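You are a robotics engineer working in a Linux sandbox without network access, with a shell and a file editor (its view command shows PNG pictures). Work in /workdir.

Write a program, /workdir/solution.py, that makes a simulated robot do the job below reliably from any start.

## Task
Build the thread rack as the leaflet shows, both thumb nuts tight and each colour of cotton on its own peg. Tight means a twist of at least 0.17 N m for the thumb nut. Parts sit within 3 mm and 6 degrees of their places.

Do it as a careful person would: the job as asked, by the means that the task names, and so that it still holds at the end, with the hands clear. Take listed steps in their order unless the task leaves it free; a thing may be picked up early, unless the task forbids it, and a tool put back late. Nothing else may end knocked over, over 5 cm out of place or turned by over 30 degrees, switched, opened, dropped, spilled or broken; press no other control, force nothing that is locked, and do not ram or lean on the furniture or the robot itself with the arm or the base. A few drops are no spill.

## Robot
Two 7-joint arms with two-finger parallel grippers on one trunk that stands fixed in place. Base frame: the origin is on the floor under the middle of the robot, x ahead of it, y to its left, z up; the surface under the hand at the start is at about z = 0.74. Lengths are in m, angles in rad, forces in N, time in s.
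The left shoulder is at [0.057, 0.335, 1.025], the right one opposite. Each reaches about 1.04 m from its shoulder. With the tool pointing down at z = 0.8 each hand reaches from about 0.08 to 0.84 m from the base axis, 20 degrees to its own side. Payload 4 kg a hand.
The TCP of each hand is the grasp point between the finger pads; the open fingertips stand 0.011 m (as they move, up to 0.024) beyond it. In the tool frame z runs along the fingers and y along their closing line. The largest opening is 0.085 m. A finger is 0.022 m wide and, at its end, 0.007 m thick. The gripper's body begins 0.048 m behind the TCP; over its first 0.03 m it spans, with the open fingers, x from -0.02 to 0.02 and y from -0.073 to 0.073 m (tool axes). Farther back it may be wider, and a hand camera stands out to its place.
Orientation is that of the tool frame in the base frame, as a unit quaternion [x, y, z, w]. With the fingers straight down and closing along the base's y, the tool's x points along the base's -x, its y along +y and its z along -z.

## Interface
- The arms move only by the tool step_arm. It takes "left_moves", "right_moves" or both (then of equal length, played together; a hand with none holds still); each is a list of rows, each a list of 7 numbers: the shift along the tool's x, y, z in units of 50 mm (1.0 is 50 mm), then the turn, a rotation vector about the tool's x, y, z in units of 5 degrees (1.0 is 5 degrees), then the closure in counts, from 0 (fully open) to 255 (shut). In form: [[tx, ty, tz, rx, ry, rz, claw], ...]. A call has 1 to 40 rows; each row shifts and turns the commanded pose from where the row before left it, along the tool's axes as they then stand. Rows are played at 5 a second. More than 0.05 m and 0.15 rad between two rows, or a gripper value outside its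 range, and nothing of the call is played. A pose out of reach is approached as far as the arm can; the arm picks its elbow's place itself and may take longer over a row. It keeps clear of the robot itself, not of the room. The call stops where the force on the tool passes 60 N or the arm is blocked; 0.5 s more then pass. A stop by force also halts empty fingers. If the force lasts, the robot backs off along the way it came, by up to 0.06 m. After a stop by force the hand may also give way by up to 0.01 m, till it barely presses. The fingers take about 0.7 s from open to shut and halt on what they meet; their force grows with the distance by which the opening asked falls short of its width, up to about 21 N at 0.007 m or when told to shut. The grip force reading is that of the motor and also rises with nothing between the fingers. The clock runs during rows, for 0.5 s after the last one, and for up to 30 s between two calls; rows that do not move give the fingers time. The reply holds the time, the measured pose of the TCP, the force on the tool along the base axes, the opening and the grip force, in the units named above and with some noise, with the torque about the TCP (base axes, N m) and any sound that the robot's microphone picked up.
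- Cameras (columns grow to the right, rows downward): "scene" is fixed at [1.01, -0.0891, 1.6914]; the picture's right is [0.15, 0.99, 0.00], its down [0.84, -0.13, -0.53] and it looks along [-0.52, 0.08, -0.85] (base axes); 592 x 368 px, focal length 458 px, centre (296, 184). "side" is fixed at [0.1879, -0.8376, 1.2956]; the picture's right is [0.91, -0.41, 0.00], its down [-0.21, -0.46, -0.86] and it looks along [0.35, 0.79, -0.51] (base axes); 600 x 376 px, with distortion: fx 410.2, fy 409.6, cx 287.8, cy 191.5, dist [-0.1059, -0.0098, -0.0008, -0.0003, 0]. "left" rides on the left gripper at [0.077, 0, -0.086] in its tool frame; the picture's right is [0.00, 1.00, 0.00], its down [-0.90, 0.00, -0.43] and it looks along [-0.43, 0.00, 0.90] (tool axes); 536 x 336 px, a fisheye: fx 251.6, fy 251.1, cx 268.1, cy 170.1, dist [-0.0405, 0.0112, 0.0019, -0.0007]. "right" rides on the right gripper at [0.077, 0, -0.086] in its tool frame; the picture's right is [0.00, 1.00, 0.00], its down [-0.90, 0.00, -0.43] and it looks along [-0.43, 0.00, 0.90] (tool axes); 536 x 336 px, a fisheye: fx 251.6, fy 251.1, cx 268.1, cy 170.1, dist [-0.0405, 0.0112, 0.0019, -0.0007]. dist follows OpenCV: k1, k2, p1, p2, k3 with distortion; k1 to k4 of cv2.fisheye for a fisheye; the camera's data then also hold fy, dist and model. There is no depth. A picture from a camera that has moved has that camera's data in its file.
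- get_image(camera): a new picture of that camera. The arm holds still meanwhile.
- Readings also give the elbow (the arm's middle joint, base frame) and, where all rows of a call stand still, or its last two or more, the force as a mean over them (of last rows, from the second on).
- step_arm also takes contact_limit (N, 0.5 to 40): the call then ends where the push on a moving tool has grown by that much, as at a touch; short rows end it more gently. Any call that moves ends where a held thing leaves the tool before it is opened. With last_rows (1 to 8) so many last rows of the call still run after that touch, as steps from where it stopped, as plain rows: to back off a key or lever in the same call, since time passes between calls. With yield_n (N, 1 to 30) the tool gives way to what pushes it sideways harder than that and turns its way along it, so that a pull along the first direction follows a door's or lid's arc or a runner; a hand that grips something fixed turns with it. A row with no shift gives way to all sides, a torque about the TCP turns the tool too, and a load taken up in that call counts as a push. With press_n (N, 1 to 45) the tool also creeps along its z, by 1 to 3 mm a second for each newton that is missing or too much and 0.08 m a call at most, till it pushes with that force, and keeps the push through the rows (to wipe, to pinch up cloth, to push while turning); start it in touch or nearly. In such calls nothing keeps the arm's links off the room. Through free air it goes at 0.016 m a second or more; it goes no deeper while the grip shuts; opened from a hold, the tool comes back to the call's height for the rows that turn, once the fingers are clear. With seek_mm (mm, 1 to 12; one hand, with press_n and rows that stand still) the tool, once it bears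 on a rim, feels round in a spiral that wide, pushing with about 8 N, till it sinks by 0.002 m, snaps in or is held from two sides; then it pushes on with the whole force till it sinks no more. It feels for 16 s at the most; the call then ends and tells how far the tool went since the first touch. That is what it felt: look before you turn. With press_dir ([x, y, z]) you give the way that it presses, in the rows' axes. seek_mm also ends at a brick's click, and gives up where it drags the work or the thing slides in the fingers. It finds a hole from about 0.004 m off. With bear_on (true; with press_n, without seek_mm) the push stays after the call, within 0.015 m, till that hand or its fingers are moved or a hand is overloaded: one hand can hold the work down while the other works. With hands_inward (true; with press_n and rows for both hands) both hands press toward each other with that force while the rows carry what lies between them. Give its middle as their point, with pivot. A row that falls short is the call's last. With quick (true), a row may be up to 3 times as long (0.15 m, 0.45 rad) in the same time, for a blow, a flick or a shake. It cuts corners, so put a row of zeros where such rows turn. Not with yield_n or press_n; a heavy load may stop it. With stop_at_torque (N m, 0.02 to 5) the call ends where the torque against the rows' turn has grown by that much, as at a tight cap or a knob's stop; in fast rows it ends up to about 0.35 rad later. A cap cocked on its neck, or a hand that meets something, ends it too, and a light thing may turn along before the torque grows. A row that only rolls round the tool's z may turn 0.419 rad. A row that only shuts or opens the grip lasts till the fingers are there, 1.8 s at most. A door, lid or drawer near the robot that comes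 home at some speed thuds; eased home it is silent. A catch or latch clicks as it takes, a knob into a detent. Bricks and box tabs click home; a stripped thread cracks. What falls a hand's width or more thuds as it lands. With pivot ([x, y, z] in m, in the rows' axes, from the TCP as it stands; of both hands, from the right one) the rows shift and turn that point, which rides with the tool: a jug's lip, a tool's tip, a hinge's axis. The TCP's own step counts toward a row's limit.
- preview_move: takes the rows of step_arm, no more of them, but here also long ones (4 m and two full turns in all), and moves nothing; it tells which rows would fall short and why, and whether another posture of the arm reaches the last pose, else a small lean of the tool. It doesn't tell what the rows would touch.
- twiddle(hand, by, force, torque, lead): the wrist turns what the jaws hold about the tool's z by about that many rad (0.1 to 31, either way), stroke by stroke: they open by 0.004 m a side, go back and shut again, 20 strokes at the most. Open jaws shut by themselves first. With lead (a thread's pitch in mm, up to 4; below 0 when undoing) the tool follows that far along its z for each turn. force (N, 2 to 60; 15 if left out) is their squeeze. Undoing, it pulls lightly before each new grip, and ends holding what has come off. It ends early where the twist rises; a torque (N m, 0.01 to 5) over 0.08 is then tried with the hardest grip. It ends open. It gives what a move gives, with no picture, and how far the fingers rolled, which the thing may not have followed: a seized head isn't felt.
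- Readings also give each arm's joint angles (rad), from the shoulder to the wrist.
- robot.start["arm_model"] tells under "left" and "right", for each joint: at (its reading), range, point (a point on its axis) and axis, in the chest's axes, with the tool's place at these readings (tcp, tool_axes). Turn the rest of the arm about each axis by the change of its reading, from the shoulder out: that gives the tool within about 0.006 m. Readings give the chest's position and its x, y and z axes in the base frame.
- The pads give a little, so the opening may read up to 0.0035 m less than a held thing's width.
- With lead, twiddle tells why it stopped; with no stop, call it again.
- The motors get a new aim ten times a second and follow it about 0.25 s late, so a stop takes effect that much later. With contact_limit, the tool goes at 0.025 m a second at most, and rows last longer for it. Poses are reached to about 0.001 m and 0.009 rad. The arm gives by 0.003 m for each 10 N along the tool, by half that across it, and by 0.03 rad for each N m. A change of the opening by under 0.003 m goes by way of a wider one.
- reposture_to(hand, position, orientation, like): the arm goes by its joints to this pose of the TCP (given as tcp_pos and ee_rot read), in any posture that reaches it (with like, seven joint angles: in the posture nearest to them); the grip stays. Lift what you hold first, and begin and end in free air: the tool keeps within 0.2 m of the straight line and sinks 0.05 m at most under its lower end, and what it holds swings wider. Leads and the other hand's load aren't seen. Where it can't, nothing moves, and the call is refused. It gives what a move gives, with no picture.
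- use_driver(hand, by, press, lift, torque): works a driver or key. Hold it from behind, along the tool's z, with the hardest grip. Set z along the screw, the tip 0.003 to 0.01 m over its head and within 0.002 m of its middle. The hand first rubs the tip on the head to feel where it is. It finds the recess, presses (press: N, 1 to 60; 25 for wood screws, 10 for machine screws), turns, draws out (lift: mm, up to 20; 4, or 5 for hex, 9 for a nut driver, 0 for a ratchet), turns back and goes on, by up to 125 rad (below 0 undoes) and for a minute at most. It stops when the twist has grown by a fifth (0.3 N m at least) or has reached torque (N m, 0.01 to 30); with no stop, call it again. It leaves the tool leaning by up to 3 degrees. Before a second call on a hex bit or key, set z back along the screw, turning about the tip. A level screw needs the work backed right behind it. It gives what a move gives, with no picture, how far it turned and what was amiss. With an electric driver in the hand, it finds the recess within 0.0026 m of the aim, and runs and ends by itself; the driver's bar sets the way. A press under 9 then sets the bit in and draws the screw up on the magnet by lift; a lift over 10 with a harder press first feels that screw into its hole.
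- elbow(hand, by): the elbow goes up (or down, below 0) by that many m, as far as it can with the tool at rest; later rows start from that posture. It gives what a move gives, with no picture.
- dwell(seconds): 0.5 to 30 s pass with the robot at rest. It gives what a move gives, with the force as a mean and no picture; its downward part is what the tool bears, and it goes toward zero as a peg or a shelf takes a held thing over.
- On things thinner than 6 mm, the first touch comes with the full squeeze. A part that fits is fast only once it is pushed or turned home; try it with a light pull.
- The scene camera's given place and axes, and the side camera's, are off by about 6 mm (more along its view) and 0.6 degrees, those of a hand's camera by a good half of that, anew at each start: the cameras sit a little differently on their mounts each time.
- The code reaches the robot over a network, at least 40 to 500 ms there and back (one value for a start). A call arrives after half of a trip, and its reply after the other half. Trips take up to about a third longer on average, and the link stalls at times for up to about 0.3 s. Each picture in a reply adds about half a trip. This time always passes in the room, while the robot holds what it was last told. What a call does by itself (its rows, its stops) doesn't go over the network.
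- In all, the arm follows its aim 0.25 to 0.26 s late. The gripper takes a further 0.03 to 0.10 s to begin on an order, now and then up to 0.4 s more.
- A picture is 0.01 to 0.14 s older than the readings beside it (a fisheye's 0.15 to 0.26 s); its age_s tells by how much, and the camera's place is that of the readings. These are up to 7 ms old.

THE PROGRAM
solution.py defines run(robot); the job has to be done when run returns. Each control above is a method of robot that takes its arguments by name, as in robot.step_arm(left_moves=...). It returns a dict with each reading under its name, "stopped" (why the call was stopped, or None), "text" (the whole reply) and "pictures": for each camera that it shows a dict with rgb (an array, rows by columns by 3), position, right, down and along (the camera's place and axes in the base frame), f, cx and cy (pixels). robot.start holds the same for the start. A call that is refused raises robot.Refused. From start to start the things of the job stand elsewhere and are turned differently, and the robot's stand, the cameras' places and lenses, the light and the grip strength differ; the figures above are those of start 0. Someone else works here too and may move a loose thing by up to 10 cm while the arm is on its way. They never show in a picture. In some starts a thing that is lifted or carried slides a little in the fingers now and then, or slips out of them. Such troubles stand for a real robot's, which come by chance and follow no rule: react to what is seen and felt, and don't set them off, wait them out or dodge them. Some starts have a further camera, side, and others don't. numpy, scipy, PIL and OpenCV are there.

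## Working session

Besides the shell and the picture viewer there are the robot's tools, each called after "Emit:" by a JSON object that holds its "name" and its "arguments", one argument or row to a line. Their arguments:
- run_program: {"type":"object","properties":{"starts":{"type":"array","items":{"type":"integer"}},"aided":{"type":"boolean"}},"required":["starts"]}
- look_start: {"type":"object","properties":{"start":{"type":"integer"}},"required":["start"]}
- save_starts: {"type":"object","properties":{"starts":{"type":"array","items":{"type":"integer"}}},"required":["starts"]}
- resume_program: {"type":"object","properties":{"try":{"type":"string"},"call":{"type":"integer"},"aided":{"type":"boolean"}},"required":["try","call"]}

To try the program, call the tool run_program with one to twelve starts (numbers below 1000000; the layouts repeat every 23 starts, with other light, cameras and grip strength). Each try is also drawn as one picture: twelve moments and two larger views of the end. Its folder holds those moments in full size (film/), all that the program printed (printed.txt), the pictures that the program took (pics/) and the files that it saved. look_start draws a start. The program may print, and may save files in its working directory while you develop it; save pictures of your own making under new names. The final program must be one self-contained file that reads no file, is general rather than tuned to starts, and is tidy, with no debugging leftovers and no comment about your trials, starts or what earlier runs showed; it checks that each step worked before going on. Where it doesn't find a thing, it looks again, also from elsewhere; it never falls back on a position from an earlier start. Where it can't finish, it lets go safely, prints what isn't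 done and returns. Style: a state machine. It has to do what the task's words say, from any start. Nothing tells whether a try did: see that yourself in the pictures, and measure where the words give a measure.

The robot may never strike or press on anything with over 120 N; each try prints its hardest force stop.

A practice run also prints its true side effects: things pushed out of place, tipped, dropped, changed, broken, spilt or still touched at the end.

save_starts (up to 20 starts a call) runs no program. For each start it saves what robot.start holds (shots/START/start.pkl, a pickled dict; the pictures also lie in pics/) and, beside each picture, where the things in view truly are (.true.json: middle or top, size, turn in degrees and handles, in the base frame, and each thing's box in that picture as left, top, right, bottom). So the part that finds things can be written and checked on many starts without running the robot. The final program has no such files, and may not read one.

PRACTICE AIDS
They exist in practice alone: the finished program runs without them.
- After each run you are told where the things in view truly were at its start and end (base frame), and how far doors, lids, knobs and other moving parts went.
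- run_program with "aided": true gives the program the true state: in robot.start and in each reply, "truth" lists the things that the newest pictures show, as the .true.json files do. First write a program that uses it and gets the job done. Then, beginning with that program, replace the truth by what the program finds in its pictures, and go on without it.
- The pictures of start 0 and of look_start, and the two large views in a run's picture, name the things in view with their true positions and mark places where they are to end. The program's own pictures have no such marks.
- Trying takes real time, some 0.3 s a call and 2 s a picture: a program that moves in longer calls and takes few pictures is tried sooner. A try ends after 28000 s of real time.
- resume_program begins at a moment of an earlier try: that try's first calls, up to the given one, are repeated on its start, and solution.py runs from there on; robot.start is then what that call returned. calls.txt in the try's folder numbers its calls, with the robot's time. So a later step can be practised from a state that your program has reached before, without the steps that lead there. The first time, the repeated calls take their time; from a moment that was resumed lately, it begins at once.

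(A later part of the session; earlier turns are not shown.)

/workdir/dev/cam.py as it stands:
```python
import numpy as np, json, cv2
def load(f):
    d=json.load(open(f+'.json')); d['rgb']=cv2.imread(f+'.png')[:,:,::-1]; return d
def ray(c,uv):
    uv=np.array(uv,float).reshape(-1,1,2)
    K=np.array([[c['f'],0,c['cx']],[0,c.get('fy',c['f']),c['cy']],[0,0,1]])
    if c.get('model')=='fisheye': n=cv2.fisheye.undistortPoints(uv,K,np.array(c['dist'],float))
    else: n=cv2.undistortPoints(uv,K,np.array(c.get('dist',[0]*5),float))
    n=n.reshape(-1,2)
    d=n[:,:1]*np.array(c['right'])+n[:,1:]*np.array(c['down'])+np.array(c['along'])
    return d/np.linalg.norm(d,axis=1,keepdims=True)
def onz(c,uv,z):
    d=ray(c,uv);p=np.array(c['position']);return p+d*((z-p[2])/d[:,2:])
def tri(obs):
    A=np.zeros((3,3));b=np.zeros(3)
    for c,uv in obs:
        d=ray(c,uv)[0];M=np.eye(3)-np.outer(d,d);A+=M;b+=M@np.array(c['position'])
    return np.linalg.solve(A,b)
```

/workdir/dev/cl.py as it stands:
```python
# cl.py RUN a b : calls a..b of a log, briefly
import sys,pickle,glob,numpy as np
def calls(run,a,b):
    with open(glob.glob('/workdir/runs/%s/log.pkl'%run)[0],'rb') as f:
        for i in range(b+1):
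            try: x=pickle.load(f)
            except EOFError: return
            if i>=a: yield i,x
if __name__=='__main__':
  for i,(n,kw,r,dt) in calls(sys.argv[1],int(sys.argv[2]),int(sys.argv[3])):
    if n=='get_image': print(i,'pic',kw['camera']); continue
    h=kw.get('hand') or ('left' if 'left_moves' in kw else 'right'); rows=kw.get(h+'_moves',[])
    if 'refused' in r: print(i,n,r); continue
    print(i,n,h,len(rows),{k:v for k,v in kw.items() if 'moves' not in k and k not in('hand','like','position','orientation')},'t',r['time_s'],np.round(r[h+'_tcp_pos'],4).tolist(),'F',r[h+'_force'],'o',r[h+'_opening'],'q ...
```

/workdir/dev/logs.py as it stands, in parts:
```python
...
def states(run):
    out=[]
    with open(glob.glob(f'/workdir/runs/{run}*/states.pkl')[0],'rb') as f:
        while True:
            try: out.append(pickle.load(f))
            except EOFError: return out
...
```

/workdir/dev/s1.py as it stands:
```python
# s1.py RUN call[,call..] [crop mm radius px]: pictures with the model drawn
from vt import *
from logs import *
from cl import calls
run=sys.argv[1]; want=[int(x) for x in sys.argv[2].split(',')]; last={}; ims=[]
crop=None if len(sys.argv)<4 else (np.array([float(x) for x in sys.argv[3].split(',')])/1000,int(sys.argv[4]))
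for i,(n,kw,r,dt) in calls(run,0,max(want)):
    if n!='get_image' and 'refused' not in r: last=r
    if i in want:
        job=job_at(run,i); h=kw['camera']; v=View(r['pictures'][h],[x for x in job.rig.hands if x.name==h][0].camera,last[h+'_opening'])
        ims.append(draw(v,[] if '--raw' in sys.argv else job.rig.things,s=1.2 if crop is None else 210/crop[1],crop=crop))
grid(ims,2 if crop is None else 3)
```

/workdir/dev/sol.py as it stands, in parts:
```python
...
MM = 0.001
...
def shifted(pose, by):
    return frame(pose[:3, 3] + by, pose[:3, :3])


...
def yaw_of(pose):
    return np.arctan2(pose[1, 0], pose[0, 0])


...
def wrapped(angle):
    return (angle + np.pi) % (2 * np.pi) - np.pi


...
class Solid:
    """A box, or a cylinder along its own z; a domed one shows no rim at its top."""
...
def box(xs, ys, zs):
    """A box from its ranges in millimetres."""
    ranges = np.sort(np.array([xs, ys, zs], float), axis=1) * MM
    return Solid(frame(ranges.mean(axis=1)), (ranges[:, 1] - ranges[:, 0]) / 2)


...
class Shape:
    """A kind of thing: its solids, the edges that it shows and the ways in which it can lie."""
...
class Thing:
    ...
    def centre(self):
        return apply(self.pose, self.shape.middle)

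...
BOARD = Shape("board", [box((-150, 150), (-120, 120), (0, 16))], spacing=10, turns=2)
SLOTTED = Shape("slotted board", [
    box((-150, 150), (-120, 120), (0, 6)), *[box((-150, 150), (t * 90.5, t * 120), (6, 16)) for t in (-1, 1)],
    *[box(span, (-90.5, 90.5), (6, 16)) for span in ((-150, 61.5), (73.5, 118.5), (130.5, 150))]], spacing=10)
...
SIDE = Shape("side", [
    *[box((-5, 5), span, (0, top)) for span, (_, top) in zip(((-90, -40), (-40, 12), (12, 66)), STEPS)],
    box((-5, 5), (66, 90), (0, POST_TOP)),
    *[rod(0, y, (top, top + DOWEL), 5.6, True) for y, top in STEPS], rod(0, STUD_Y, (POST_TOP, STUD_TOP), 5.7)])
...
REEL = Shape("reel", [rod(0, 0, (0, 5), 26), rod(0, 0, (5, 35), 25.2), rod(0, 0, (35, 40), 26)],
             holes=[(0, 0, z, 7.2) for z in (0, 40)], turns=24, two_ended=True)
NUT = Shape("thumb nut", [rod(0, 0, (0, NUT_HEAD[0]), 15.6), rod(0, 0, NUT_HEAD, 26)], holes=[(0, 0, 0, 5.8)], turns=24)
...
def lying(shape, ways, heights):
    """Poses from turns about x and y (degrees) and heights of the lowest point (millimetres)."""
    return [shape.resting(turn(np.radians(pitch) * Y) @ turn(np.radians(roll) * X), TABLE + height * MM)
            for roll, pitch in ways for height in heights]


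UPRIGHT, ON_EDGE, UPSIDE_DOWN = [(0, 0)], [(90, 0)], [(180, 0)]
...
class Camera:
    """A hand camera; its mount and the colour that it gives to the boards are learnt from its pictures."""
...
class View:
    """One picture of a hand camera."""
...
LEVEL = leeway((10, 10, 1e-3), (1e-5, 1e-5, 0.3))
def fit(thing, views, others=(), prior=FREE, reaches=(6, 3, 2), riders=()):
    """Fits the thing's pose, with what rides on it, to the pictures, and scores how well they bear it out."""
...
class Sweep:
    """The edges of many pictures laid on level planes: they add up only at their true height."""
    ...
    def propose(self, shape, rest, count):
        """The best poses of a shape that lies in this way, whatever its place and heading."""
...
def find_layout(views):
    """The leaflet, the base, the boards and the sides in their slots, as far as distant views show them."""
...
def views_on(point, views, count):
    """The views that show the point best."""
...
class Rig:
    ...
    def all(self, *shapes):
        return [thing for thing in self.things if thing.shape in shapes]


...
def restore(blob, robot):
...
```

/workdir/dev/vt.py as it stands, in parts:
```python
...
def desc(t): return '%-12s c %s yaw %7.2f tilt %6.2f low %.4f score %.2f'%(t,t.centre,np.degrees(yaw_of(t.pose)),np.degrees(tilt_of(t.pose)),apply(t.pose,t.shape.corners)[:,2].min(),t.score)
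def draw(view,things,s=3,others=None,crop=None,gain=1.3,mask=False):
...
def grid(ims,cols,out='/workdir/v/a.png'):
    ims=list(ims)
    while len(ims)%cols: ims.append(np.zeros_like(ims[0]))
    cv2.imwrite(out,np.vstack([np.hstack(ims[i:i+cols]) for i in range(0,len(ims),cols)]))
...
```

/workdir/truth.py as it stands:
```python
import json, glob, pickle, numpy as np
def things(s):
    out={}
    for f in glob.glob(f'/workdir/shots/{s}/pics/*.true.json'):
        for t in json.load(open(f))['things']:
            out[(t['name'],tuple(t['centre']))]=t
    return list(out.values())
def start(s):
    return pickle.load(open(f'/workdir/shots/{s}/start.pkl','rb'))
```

```bash
cd /workdir/dev; cat > s2.py <<'E'
from vt import *
from logs import *
for st in states(sys.argv[1])[:6]:
    if st[1] in ('survey','look_closer'):
        job=sol.restore(st[3],None); print(st[:3])
        for t in job.rig.things:
            if t.shape not in (REEL,NUT): print('  ',desc(t))
E
python3 s2.py 022_start85; python3 s2.py 020_start62 | head -8; cat fe.py | head -40
```

```text
(27, 'survey', 'base')
   leaflet      c [0.9241 0.2858 0.8767] yaw  -46.38 tilt  59.70 low 0.7476 score 0.62
   base         c [0.7092 0.1179 0.753 ] yaw  -41.11 tilt   0.00 low 0.7400 score 0.60
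   board        c [ 0.9787 -0.0767  0.748 ] yaw   38.86 tilt   0.00 low 0.7400 score 0.57
   board        c [0.4883 0.2834 0.748 ] yaw   45.09 tilt   0.00 low 0.7400 score 0.53
   side         c [ 1.022  -0.042   0.8365] yaw -145.72 tilt   0.00 low 0.7460 score 0.41
(108, 'look_closer', 'base')
   leaflet      c [0.9241 0.2858 0.8767] yaw  -46.38 tilt  59.70 low 0.7476 score 0.62
   base         c [0.7086 0.1172 0.753 ] yaw  -41.16 tilt   0.00 low 0.7400 score 0.60
   slotted board c [ 0.9775 -0.0773  0.748 ] yaw   38.76 tilt   0.00 low 0.7400 score 0.57
   board        c [0.4879 0.2831 0.748 ] yaw   45.03 tilt   0.00 low 0.7400 score 0.53
   side         c [ 1.0176 -0.0452  0.8353] yaw -141.08 tilt   0.51 low 0.7447 score 0.41
   board's pins c [0.4425 0.238  0.761 ] yaw -135.05 tilt   0.00 low 0.7560 score 0.52
   side         c [ 0.9632 -0.0505  0.761 ] yaw  -65.08 tilt  90.00 low 0.7560 score 0.32
   rail         c [ 0.873  -0.1606  0.775 ] yaw  -51.32 tilt   0.00 low 0.7560 score 0.80
   rail         c [ 0.7799 -0.1698  0.7574] yaw  133.42 tilt 153.94 low 0.7383 score 0.45
   tie bar      c [0.57   0.4473 0.7569] yaw -171.26 tilt   7.12 low 0.7391 score 0.75
(26, 'survey', 'base')
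   leaflet      c [0.9228 0.2847 0.8762] yaw  -46.55 tilt  59.49 low 0.7479 score 0.65
   base         c [0.7082 0.1168 0.753 ] yaw  -41.12 tilt   0.00 low 0.7400 score 0.45
   board        c [0.4876 0.2825 0.748 ] yaw   45.00 tilt   0.00 low 0.7400 score 0.50
   board        c [ 0.9201 -0.1231  0.748 ] yaw   38.80 tilt   0.00 low 0.7400 score 0.44
   side         c [ 0.9727 -0.0812  0.8365] yaw -141.54 tilt   0.00 low 0.7460 score 0.50
   side         c [ 1.0171 -0.0456  0.8365] yaw -141.43 tilt   0.00 low 0.7460 score 0.50
(107, 'look_closer', 'base')
# finder evaluation on logged surveys: fe.py RUN...
from q16 import *
from logs import *
import pickle,os
sol.note=lambda *a:None
def survey_of(run):
    p='/workdir/dev/cache/sv_%s.pkl'%run
    s=[x for x in states(run) if x[1]=='choose'][0]; c0=[x for x in states(run) if x[1]=='survey'][-1][0]; job=sol.restore(s[3],None)
    if not os.path.exists(p):
        L=[]
        with open(glob.glob(f'/workdir/runs/{run}/log.pkl')[0],'rb') as f:
            for _ in range(s[0]+1): L.append(pickle.load(f))
        pickle.dump(L,open(p,'wb'))
    L=pickle.load(open(p,'rb')); V=[view_at(L,job,c) for c in range(c0,s[0]+1) if L[c][0]=='get_image']
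    T={}
    for x in L:
        for t in x[2].get('truth') or []:
            if 'reel' in t['name'] or 'bar' in t['name']: T[t['name']]=t
    return job,V,T
def report(run,things,T):
    out=[]
    for n,t in T.items():
        c=np.array(t['centre']); m=min((x for x in things if x.shape in(REEL,BAR)),key=lambda x:np.linalg.norm(x.centre-c)); d=np.linalg.norm(m.centre-c)
        if d>.003: out.append('MISS %s %s t%s d%.0f'%(n.split()[0],c,t.get('tilt'),d/MM))
        elif m.shape is REEL and m.colour!=n.split()[0]: out.append('COL %s as %s'%(n.split()[0],m.colour))
    for x in things:
        if x.shape in (REEL,BAR) and T and min(np.linalg.norm(x.centre-t['centre']) for t in T.values())>.003: out.append('FALSE %s %s %.2f'%(x,x.centre.round(3),x.score))
    print(run,len(T),'nuts',[(round(x.score,2),int(np.degrees(tilt_of(x.pose)))) for x in things if x.shape is NUT],'rails',[round(x.score,2) for x in things if x.shape is RAIL],'minreel %.2f'%min(x.score for x in things if x.shape is REEL),out,flush=True)
if __name__=='__main__':
  for run in sys.argv[1:]:
    if run.startswith('--'): continue
    job,V,T=survey_of(run); t0=time.time()
    if '--redo' in sys.argv:
        job.rig.things=[t for t in job.rig.things if t.shape not in (REEL,NUT,RAIL,BAR)]; mark_slots(job.rig.things); job.take_stock(V,job.rig.area); print('%.0fs'%(time.time()-t0),end=' ')
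    report(run,job.rig.things,T)
```

```bash
cd /workdir/dev; cat > s3.py <<'E'
# layout finder on the lookout views of runs
from vt import *
from logs import *
from cl import calls
sol.note=lambda *a:None
def lookouts(run):
    import os,pickle
    p='/workdir/dev/cache/lo_%s.pkl'%run
    if not os.path.exists(p):
        out=[]; last=None
        for i,(n,kw,r,dt) in calls(run,0,60):
            if n=='get_image': out.append((kw['camera'],r['pictures'][kw['camera']],last[kw['camera']+'_opening']))
            elif 'refused' not in r: last=r
            if len(out)==10: break
        pickle.dump(out,open(p,'wb'))
    cams={'left':Camera(),'right':Camera()}
    return [View(p,cams[h],o) for h,p,o in pickle.load(open(p,'rb'))]
if __name__=='__main__':
    V=lookouts(sys.argv[1]); T=find_layout(V)
    for t in T: print(desc(t))
    b=max((t for t in T if t.shape is BOARD),key=lambda t:-t.centre[1])
    grid([draw(v,T,s=2.2,crop=(b.centre,95)) for v in views_on(b.centre,V,6)],3)
E
python3 s3.py 022_start85
```

```text
leaflet      c [0.9241 0.2858 0.8767] yaw  -46.38 tilt  59.70 low 0.7476 score 0.62
base         c [0.7092 0.1179 0.753 ] yaw  -41.11 tilt   0.00 low 0.7400 score 0.60
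board        c [ 0.9787 -0.0767  0.748 ] yaw   38.86 tilt   0.00 low 0.7400 score 0.57
board        c [0.4883 0.2834 0.748 ] yaw   45.09 tilt   0.00 low 0.7400 score 0.53
side         c [ 1.022  -0.042   0.8365] yaw -145.72 tilt   0.00 low 0.7460 score 0.41
```

View /workdir/v/a.png

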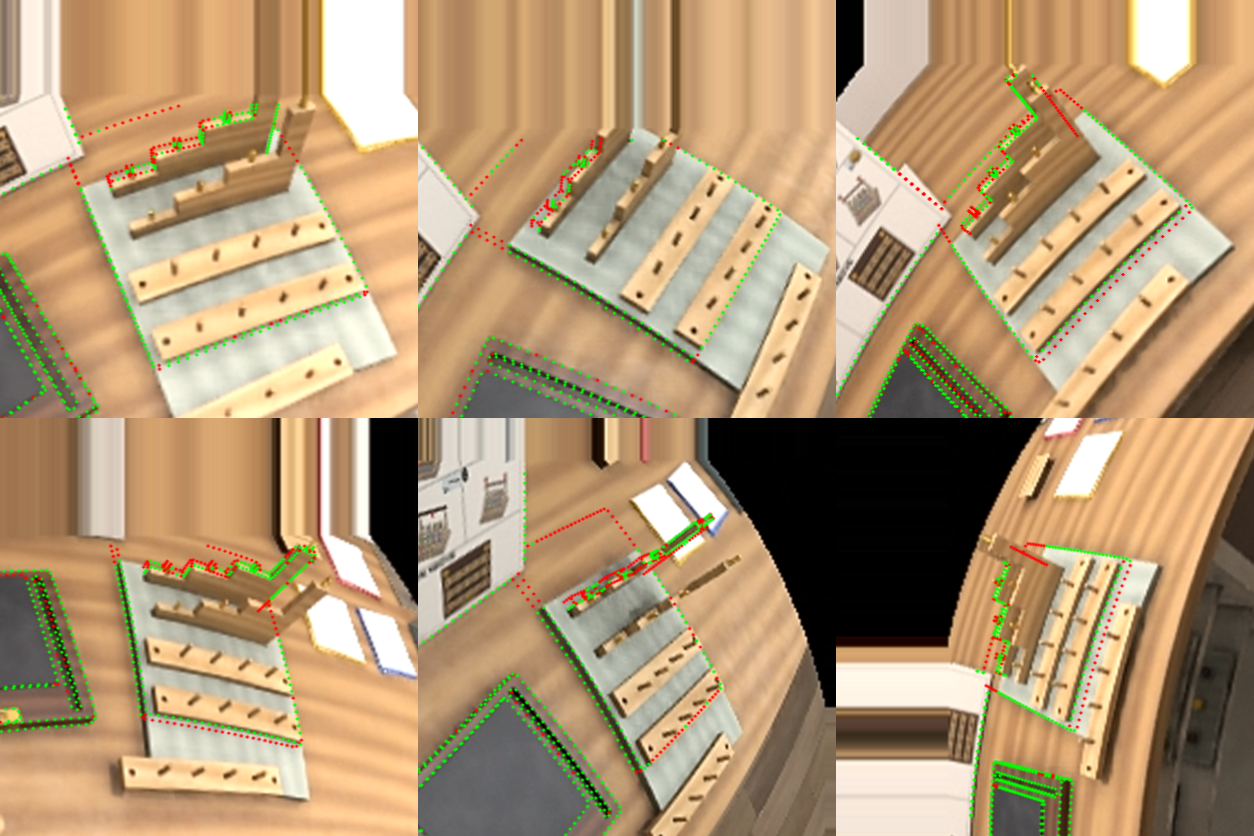

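```bash
cd /workdir/dev; cat > s4.py <<'E'
from s3 import *
PAIR=Shape("pair",[Solid(shifted(s.pose,x*MM*X),s.half,s.round,s.domed) for x in (-28.5,28.5) for s in SIDE.solids],spacing=9)
for d in sorted(glob.glob('/workdir/runs/02[02]_*')+glob.glob('/workdir/runs/019_*'))[int(sys.argv[1])::2]:
    run=d.split('/')[-1]; V=lookouts(run)
    job=sol.restore([s for s in states(run) if s[1]=='choose'][0][3],None); true=np.mean([t.centre for t in job.rig.all(SIDE)],axis=0)
    B=job.rig.all(SLOTTED)
    rel=np.degrees(wrapped(yaw_of(B[0].pose)-yaw_of(job.rig.all(SIDE)[0].pose))) if B else None
    sweep=Sweep(V, box((120, 1150), (-1000, 1000), (0, 1)), 4 * MM); t0=time.time()
    P=sweep.propose(PAIR,lying(PAIR,UPRIGHT,[6])[0],8); t1=time.time()
    for t in P: fit(t,V,[],LEVEL,(6,4,3))
    print(run,'%.0f'%rel,'%.1f %.1f'%(t1-t0,time.time()-t1),' '.join('%.2f/%d%s'%(t.score,t.seen,'*' if np.linalg.norm(t.centre-true)<.008 else '') for t in P),flush=True)
E
python3 s4.py 0 > o1.txt 2>&1 & python3 s4.py 1 > o2.txt 2>&1; wait; cat o1.txt o2.txt | cut -c1-140
```

```text
019_start23 180 0.9 1.0 0.45/2578* 0.22/1895 0.15/3335 0.16/1912 0.32/2568 0.14/3330 0.14/1109 0.14/1022
019_start29 180 0.9 0.9 0.48/1527* 0.31/1496 0.10/1571 0.10/1527 0.11/1570 0.25/2089 0.08/2024 0.22/2357
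019_start32 180 0.9 1.1 0.43/2366* 0.22/2135 0.18/2843 0.15/3143 0.20/2599 0.31/2674 0.15/3125 0.16/2876
019_start39 180 1.0 1.0 0.35/2102* 0.16/1539 0.16/2894 0.15/3154 0.16/2856 0.24/1840 0.18/2813 0.16/3066
019_start41 -180 0.9 0.8 0.50/1494* 0.12/997 0.11/939 0.11/1485 0.13/1081 0.20/1352 0.12/1553 0.11/1538
019_start44 -180 0.9 0.9 0.49/1495* 0.11/1556 0.11/1610 0.12/1535 0.34/1477 0.12/1465 0.16/2408 0.34/1524
020_start25 180 1.0 1.2 0.42/2612* 0.24/2300 0.28/2739 0.20/2898 0.19/2778 0.16/3019 0.14/3384 0.14/3231
020_start27 180 1.3 1.2 0.50/2170* 0.17/2469 0.16/3135 0.18/3120 0.16/2385 0.16/2238 0.34/2413 0.25/2253
020_start30 -180 1.0 0.9 0.55/1390* 0.17/1210 0.55/1390* 0.15/973 0.15/1308 0.15/1377 0.33/1343 0.15/1012
020_start34 180 0.9 1.0 0.43/2551* 0.15/1155 0.23/2244 0.16/2815 0.15/2099 0.14/1112 0.15/1193 0.14/3003
020_start37 180 0.9 1.3 0.17/1500 0.30/2408* 0.18/2976 0.18/1463 0.15/3065 0.16/3262 0.16/2957 0.16/3117
020_start43 180 0.9 1.2 0.41/2551* 0.18/2956 0.19/3079 0.20/3069 0.16/3094 0.16/2985 0.16/2964 0.29/2812
022_start46 180 1.0 1.2 0.46/2589* 0.28/2511 0.22/1951 0.21/1896 0.16/3346 0.33/2582 0.22/1832 0.18/1982
022_start50 180 1.1 1.2 0.18/2482 0.18/3088 0.17/2442 0.17/3113 0.39/2168* 0.15/3386 0.16/2246 0.29/1984
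022_start57 180 1.2 1.1 0.41/2529 0.20/2850 0.18/2830 0.17/1209 0.14/2686 0.19/1213 0.18/1029 0.15/2968
022_start60 180 1.0 1.1 0.46/2402* 0.14/1521 0.16/3008 0.31/2700 0.15/2909 0.28/2505 0.14/3114 0.24/2621
022_start64 -180 1.4 1.0 0.54/1504* 0.17/2704 0.21/1431 0.15/2588 0.13/1072 0.13/1396 0.11/1147 0.13/1283
022_start68 180 1.0 1.1 0.37/2426* 0.18/3238 0.18/2612 0.17/1337 0.16/3358 0.21/2761 0.16/1236 0.09/1517
019_start24 180 0.9 1.0 0.41/2840 0.17/3126 0.15/2696 0.23/2813 0.19/2994 0.14/2666 0.18/3006 0.28/2667
019_start31 180 0.8 0.8 0.52/1435 0.18/2240 0.12/986 0.12/916 0.25/1282 0.18/2260 0.13/1058 0.12/1286
019_start35 -180 0.9 0.8 0.49/1526* 0.14/1001 0.11/1577 0.11/1550 0.15/1064 0.14/1416 0.11/1567 0.11/1539
019_start40 180 1.0 0.9 0.44/1390* 0.11/953 0.26/1401 0.26/1411 0.33/1264 0.11/1018 0.12/1320 0.12/1243
019_start42 -180 0.9 0.8 0.59/1461* 0.14/1014 0.14/1063 0.15/1236 0.13/1384 0.12/1503 0.14/1350 0.11/1570
019_start45 180 0.9 1.1 0.36/2403* 0.17/3311 0.15/3222 0.15/3270 0.15/3222 0.15/2631 0.15/1316 0.22/2456
020_start26 -180 1.1 0.8 0.18/1178 0.57/1367* 0.16/1094 0.19/1146 0.16/1013 0.16/989 0.37/1357 0.17/903
020_start28 180 1.5 1.2 0.48/2478* 0.20/3299 0.13/1707 0.16/3258 0.16/1448 0.17/3488 0.16/3265 0.28/2610
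020_start33 180 1.1 1.0 0.44/1741* 0.24/1532 0.20/1766 0.32/1501 0.13/1109 0.19/1856 0.17/2782 0.17/2595
020_start36 180 1.0 1.1 0.46/2535* 0.20/3245 0.33/2714 0.17/3184 0.19/3246 0.18/3239 0.17/2722 0.18/2656
020_start38 180 1.1 1.2 0.41/2568* 0.15/3351 0.18/3496 0.19/2866 0.21/2893 0.16/3534 0.16/2737 0.22/2865
020_start62 180 1.0 1.2 0.19/2721 0.32/2179* 0.20/2801 0.15/2993 0.18/3151 0.13/2924 0.13/2805 0.13/3002
022_start47 180 1.5 1.2 0.48/2853* 0.22/2449 0.17/3174 0.16/1354 0.18/3054 0.18/1312 0.14/2315 0.14/1378
022_start55 180 1.0 1.2 0.20/2834 0.39/2324* 0.17/3139 0.18/2469 0.17/3169 0.26/2129 0.15/2876 0.15/1397
022_start58 -180 0.9 0.9 0.54/1549* 0.11/1014 0.12/1082 0.36/1515 0.18/1544 0.12/937 0.11/1618 0.12/1571
022_start63 -180 1.2 0.8 0.53/1390* 0.40/1262 0.24/1301 0.23/1148 0.18/2447 0.17/2347 0.09/2426 0.10/2459
022_start67 -180 1.2 1.0 0.55/1481* 0.12/1582 0.11/942 0.33/1512 0.10/1556 0.11/1580 0.18/2373 0.14/1483
022_start85 180 1.1 1.1 0.49/2047 0.23/2768 0.28/1811 0.17/1521 0.14/1678 0.15/2831 0.19/3111 0.17/2934
```

```bash
cd /workdir && ls && wc -l src/*
```

```text
build.py
dev
mont.py
pics
runs
shots
solution.py
src
start0
truth.py
up.py
v
   117 src/00_head.py
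     7 src/01_dbg.py
   139 src/10_solids.py
   165 src/20_parts.py
   202 src/30_vision.py
    99 src/32_search.py
    69 src/33_colours.py
   178 src/34_finding.py
   211 src/40_arm.py
   284 src/50_motion.py
   294 src/60_grasps.py
    78 src/65_steps.py
   420 src/70_handling.py
   364 src/80_job.py
  2627 total
```

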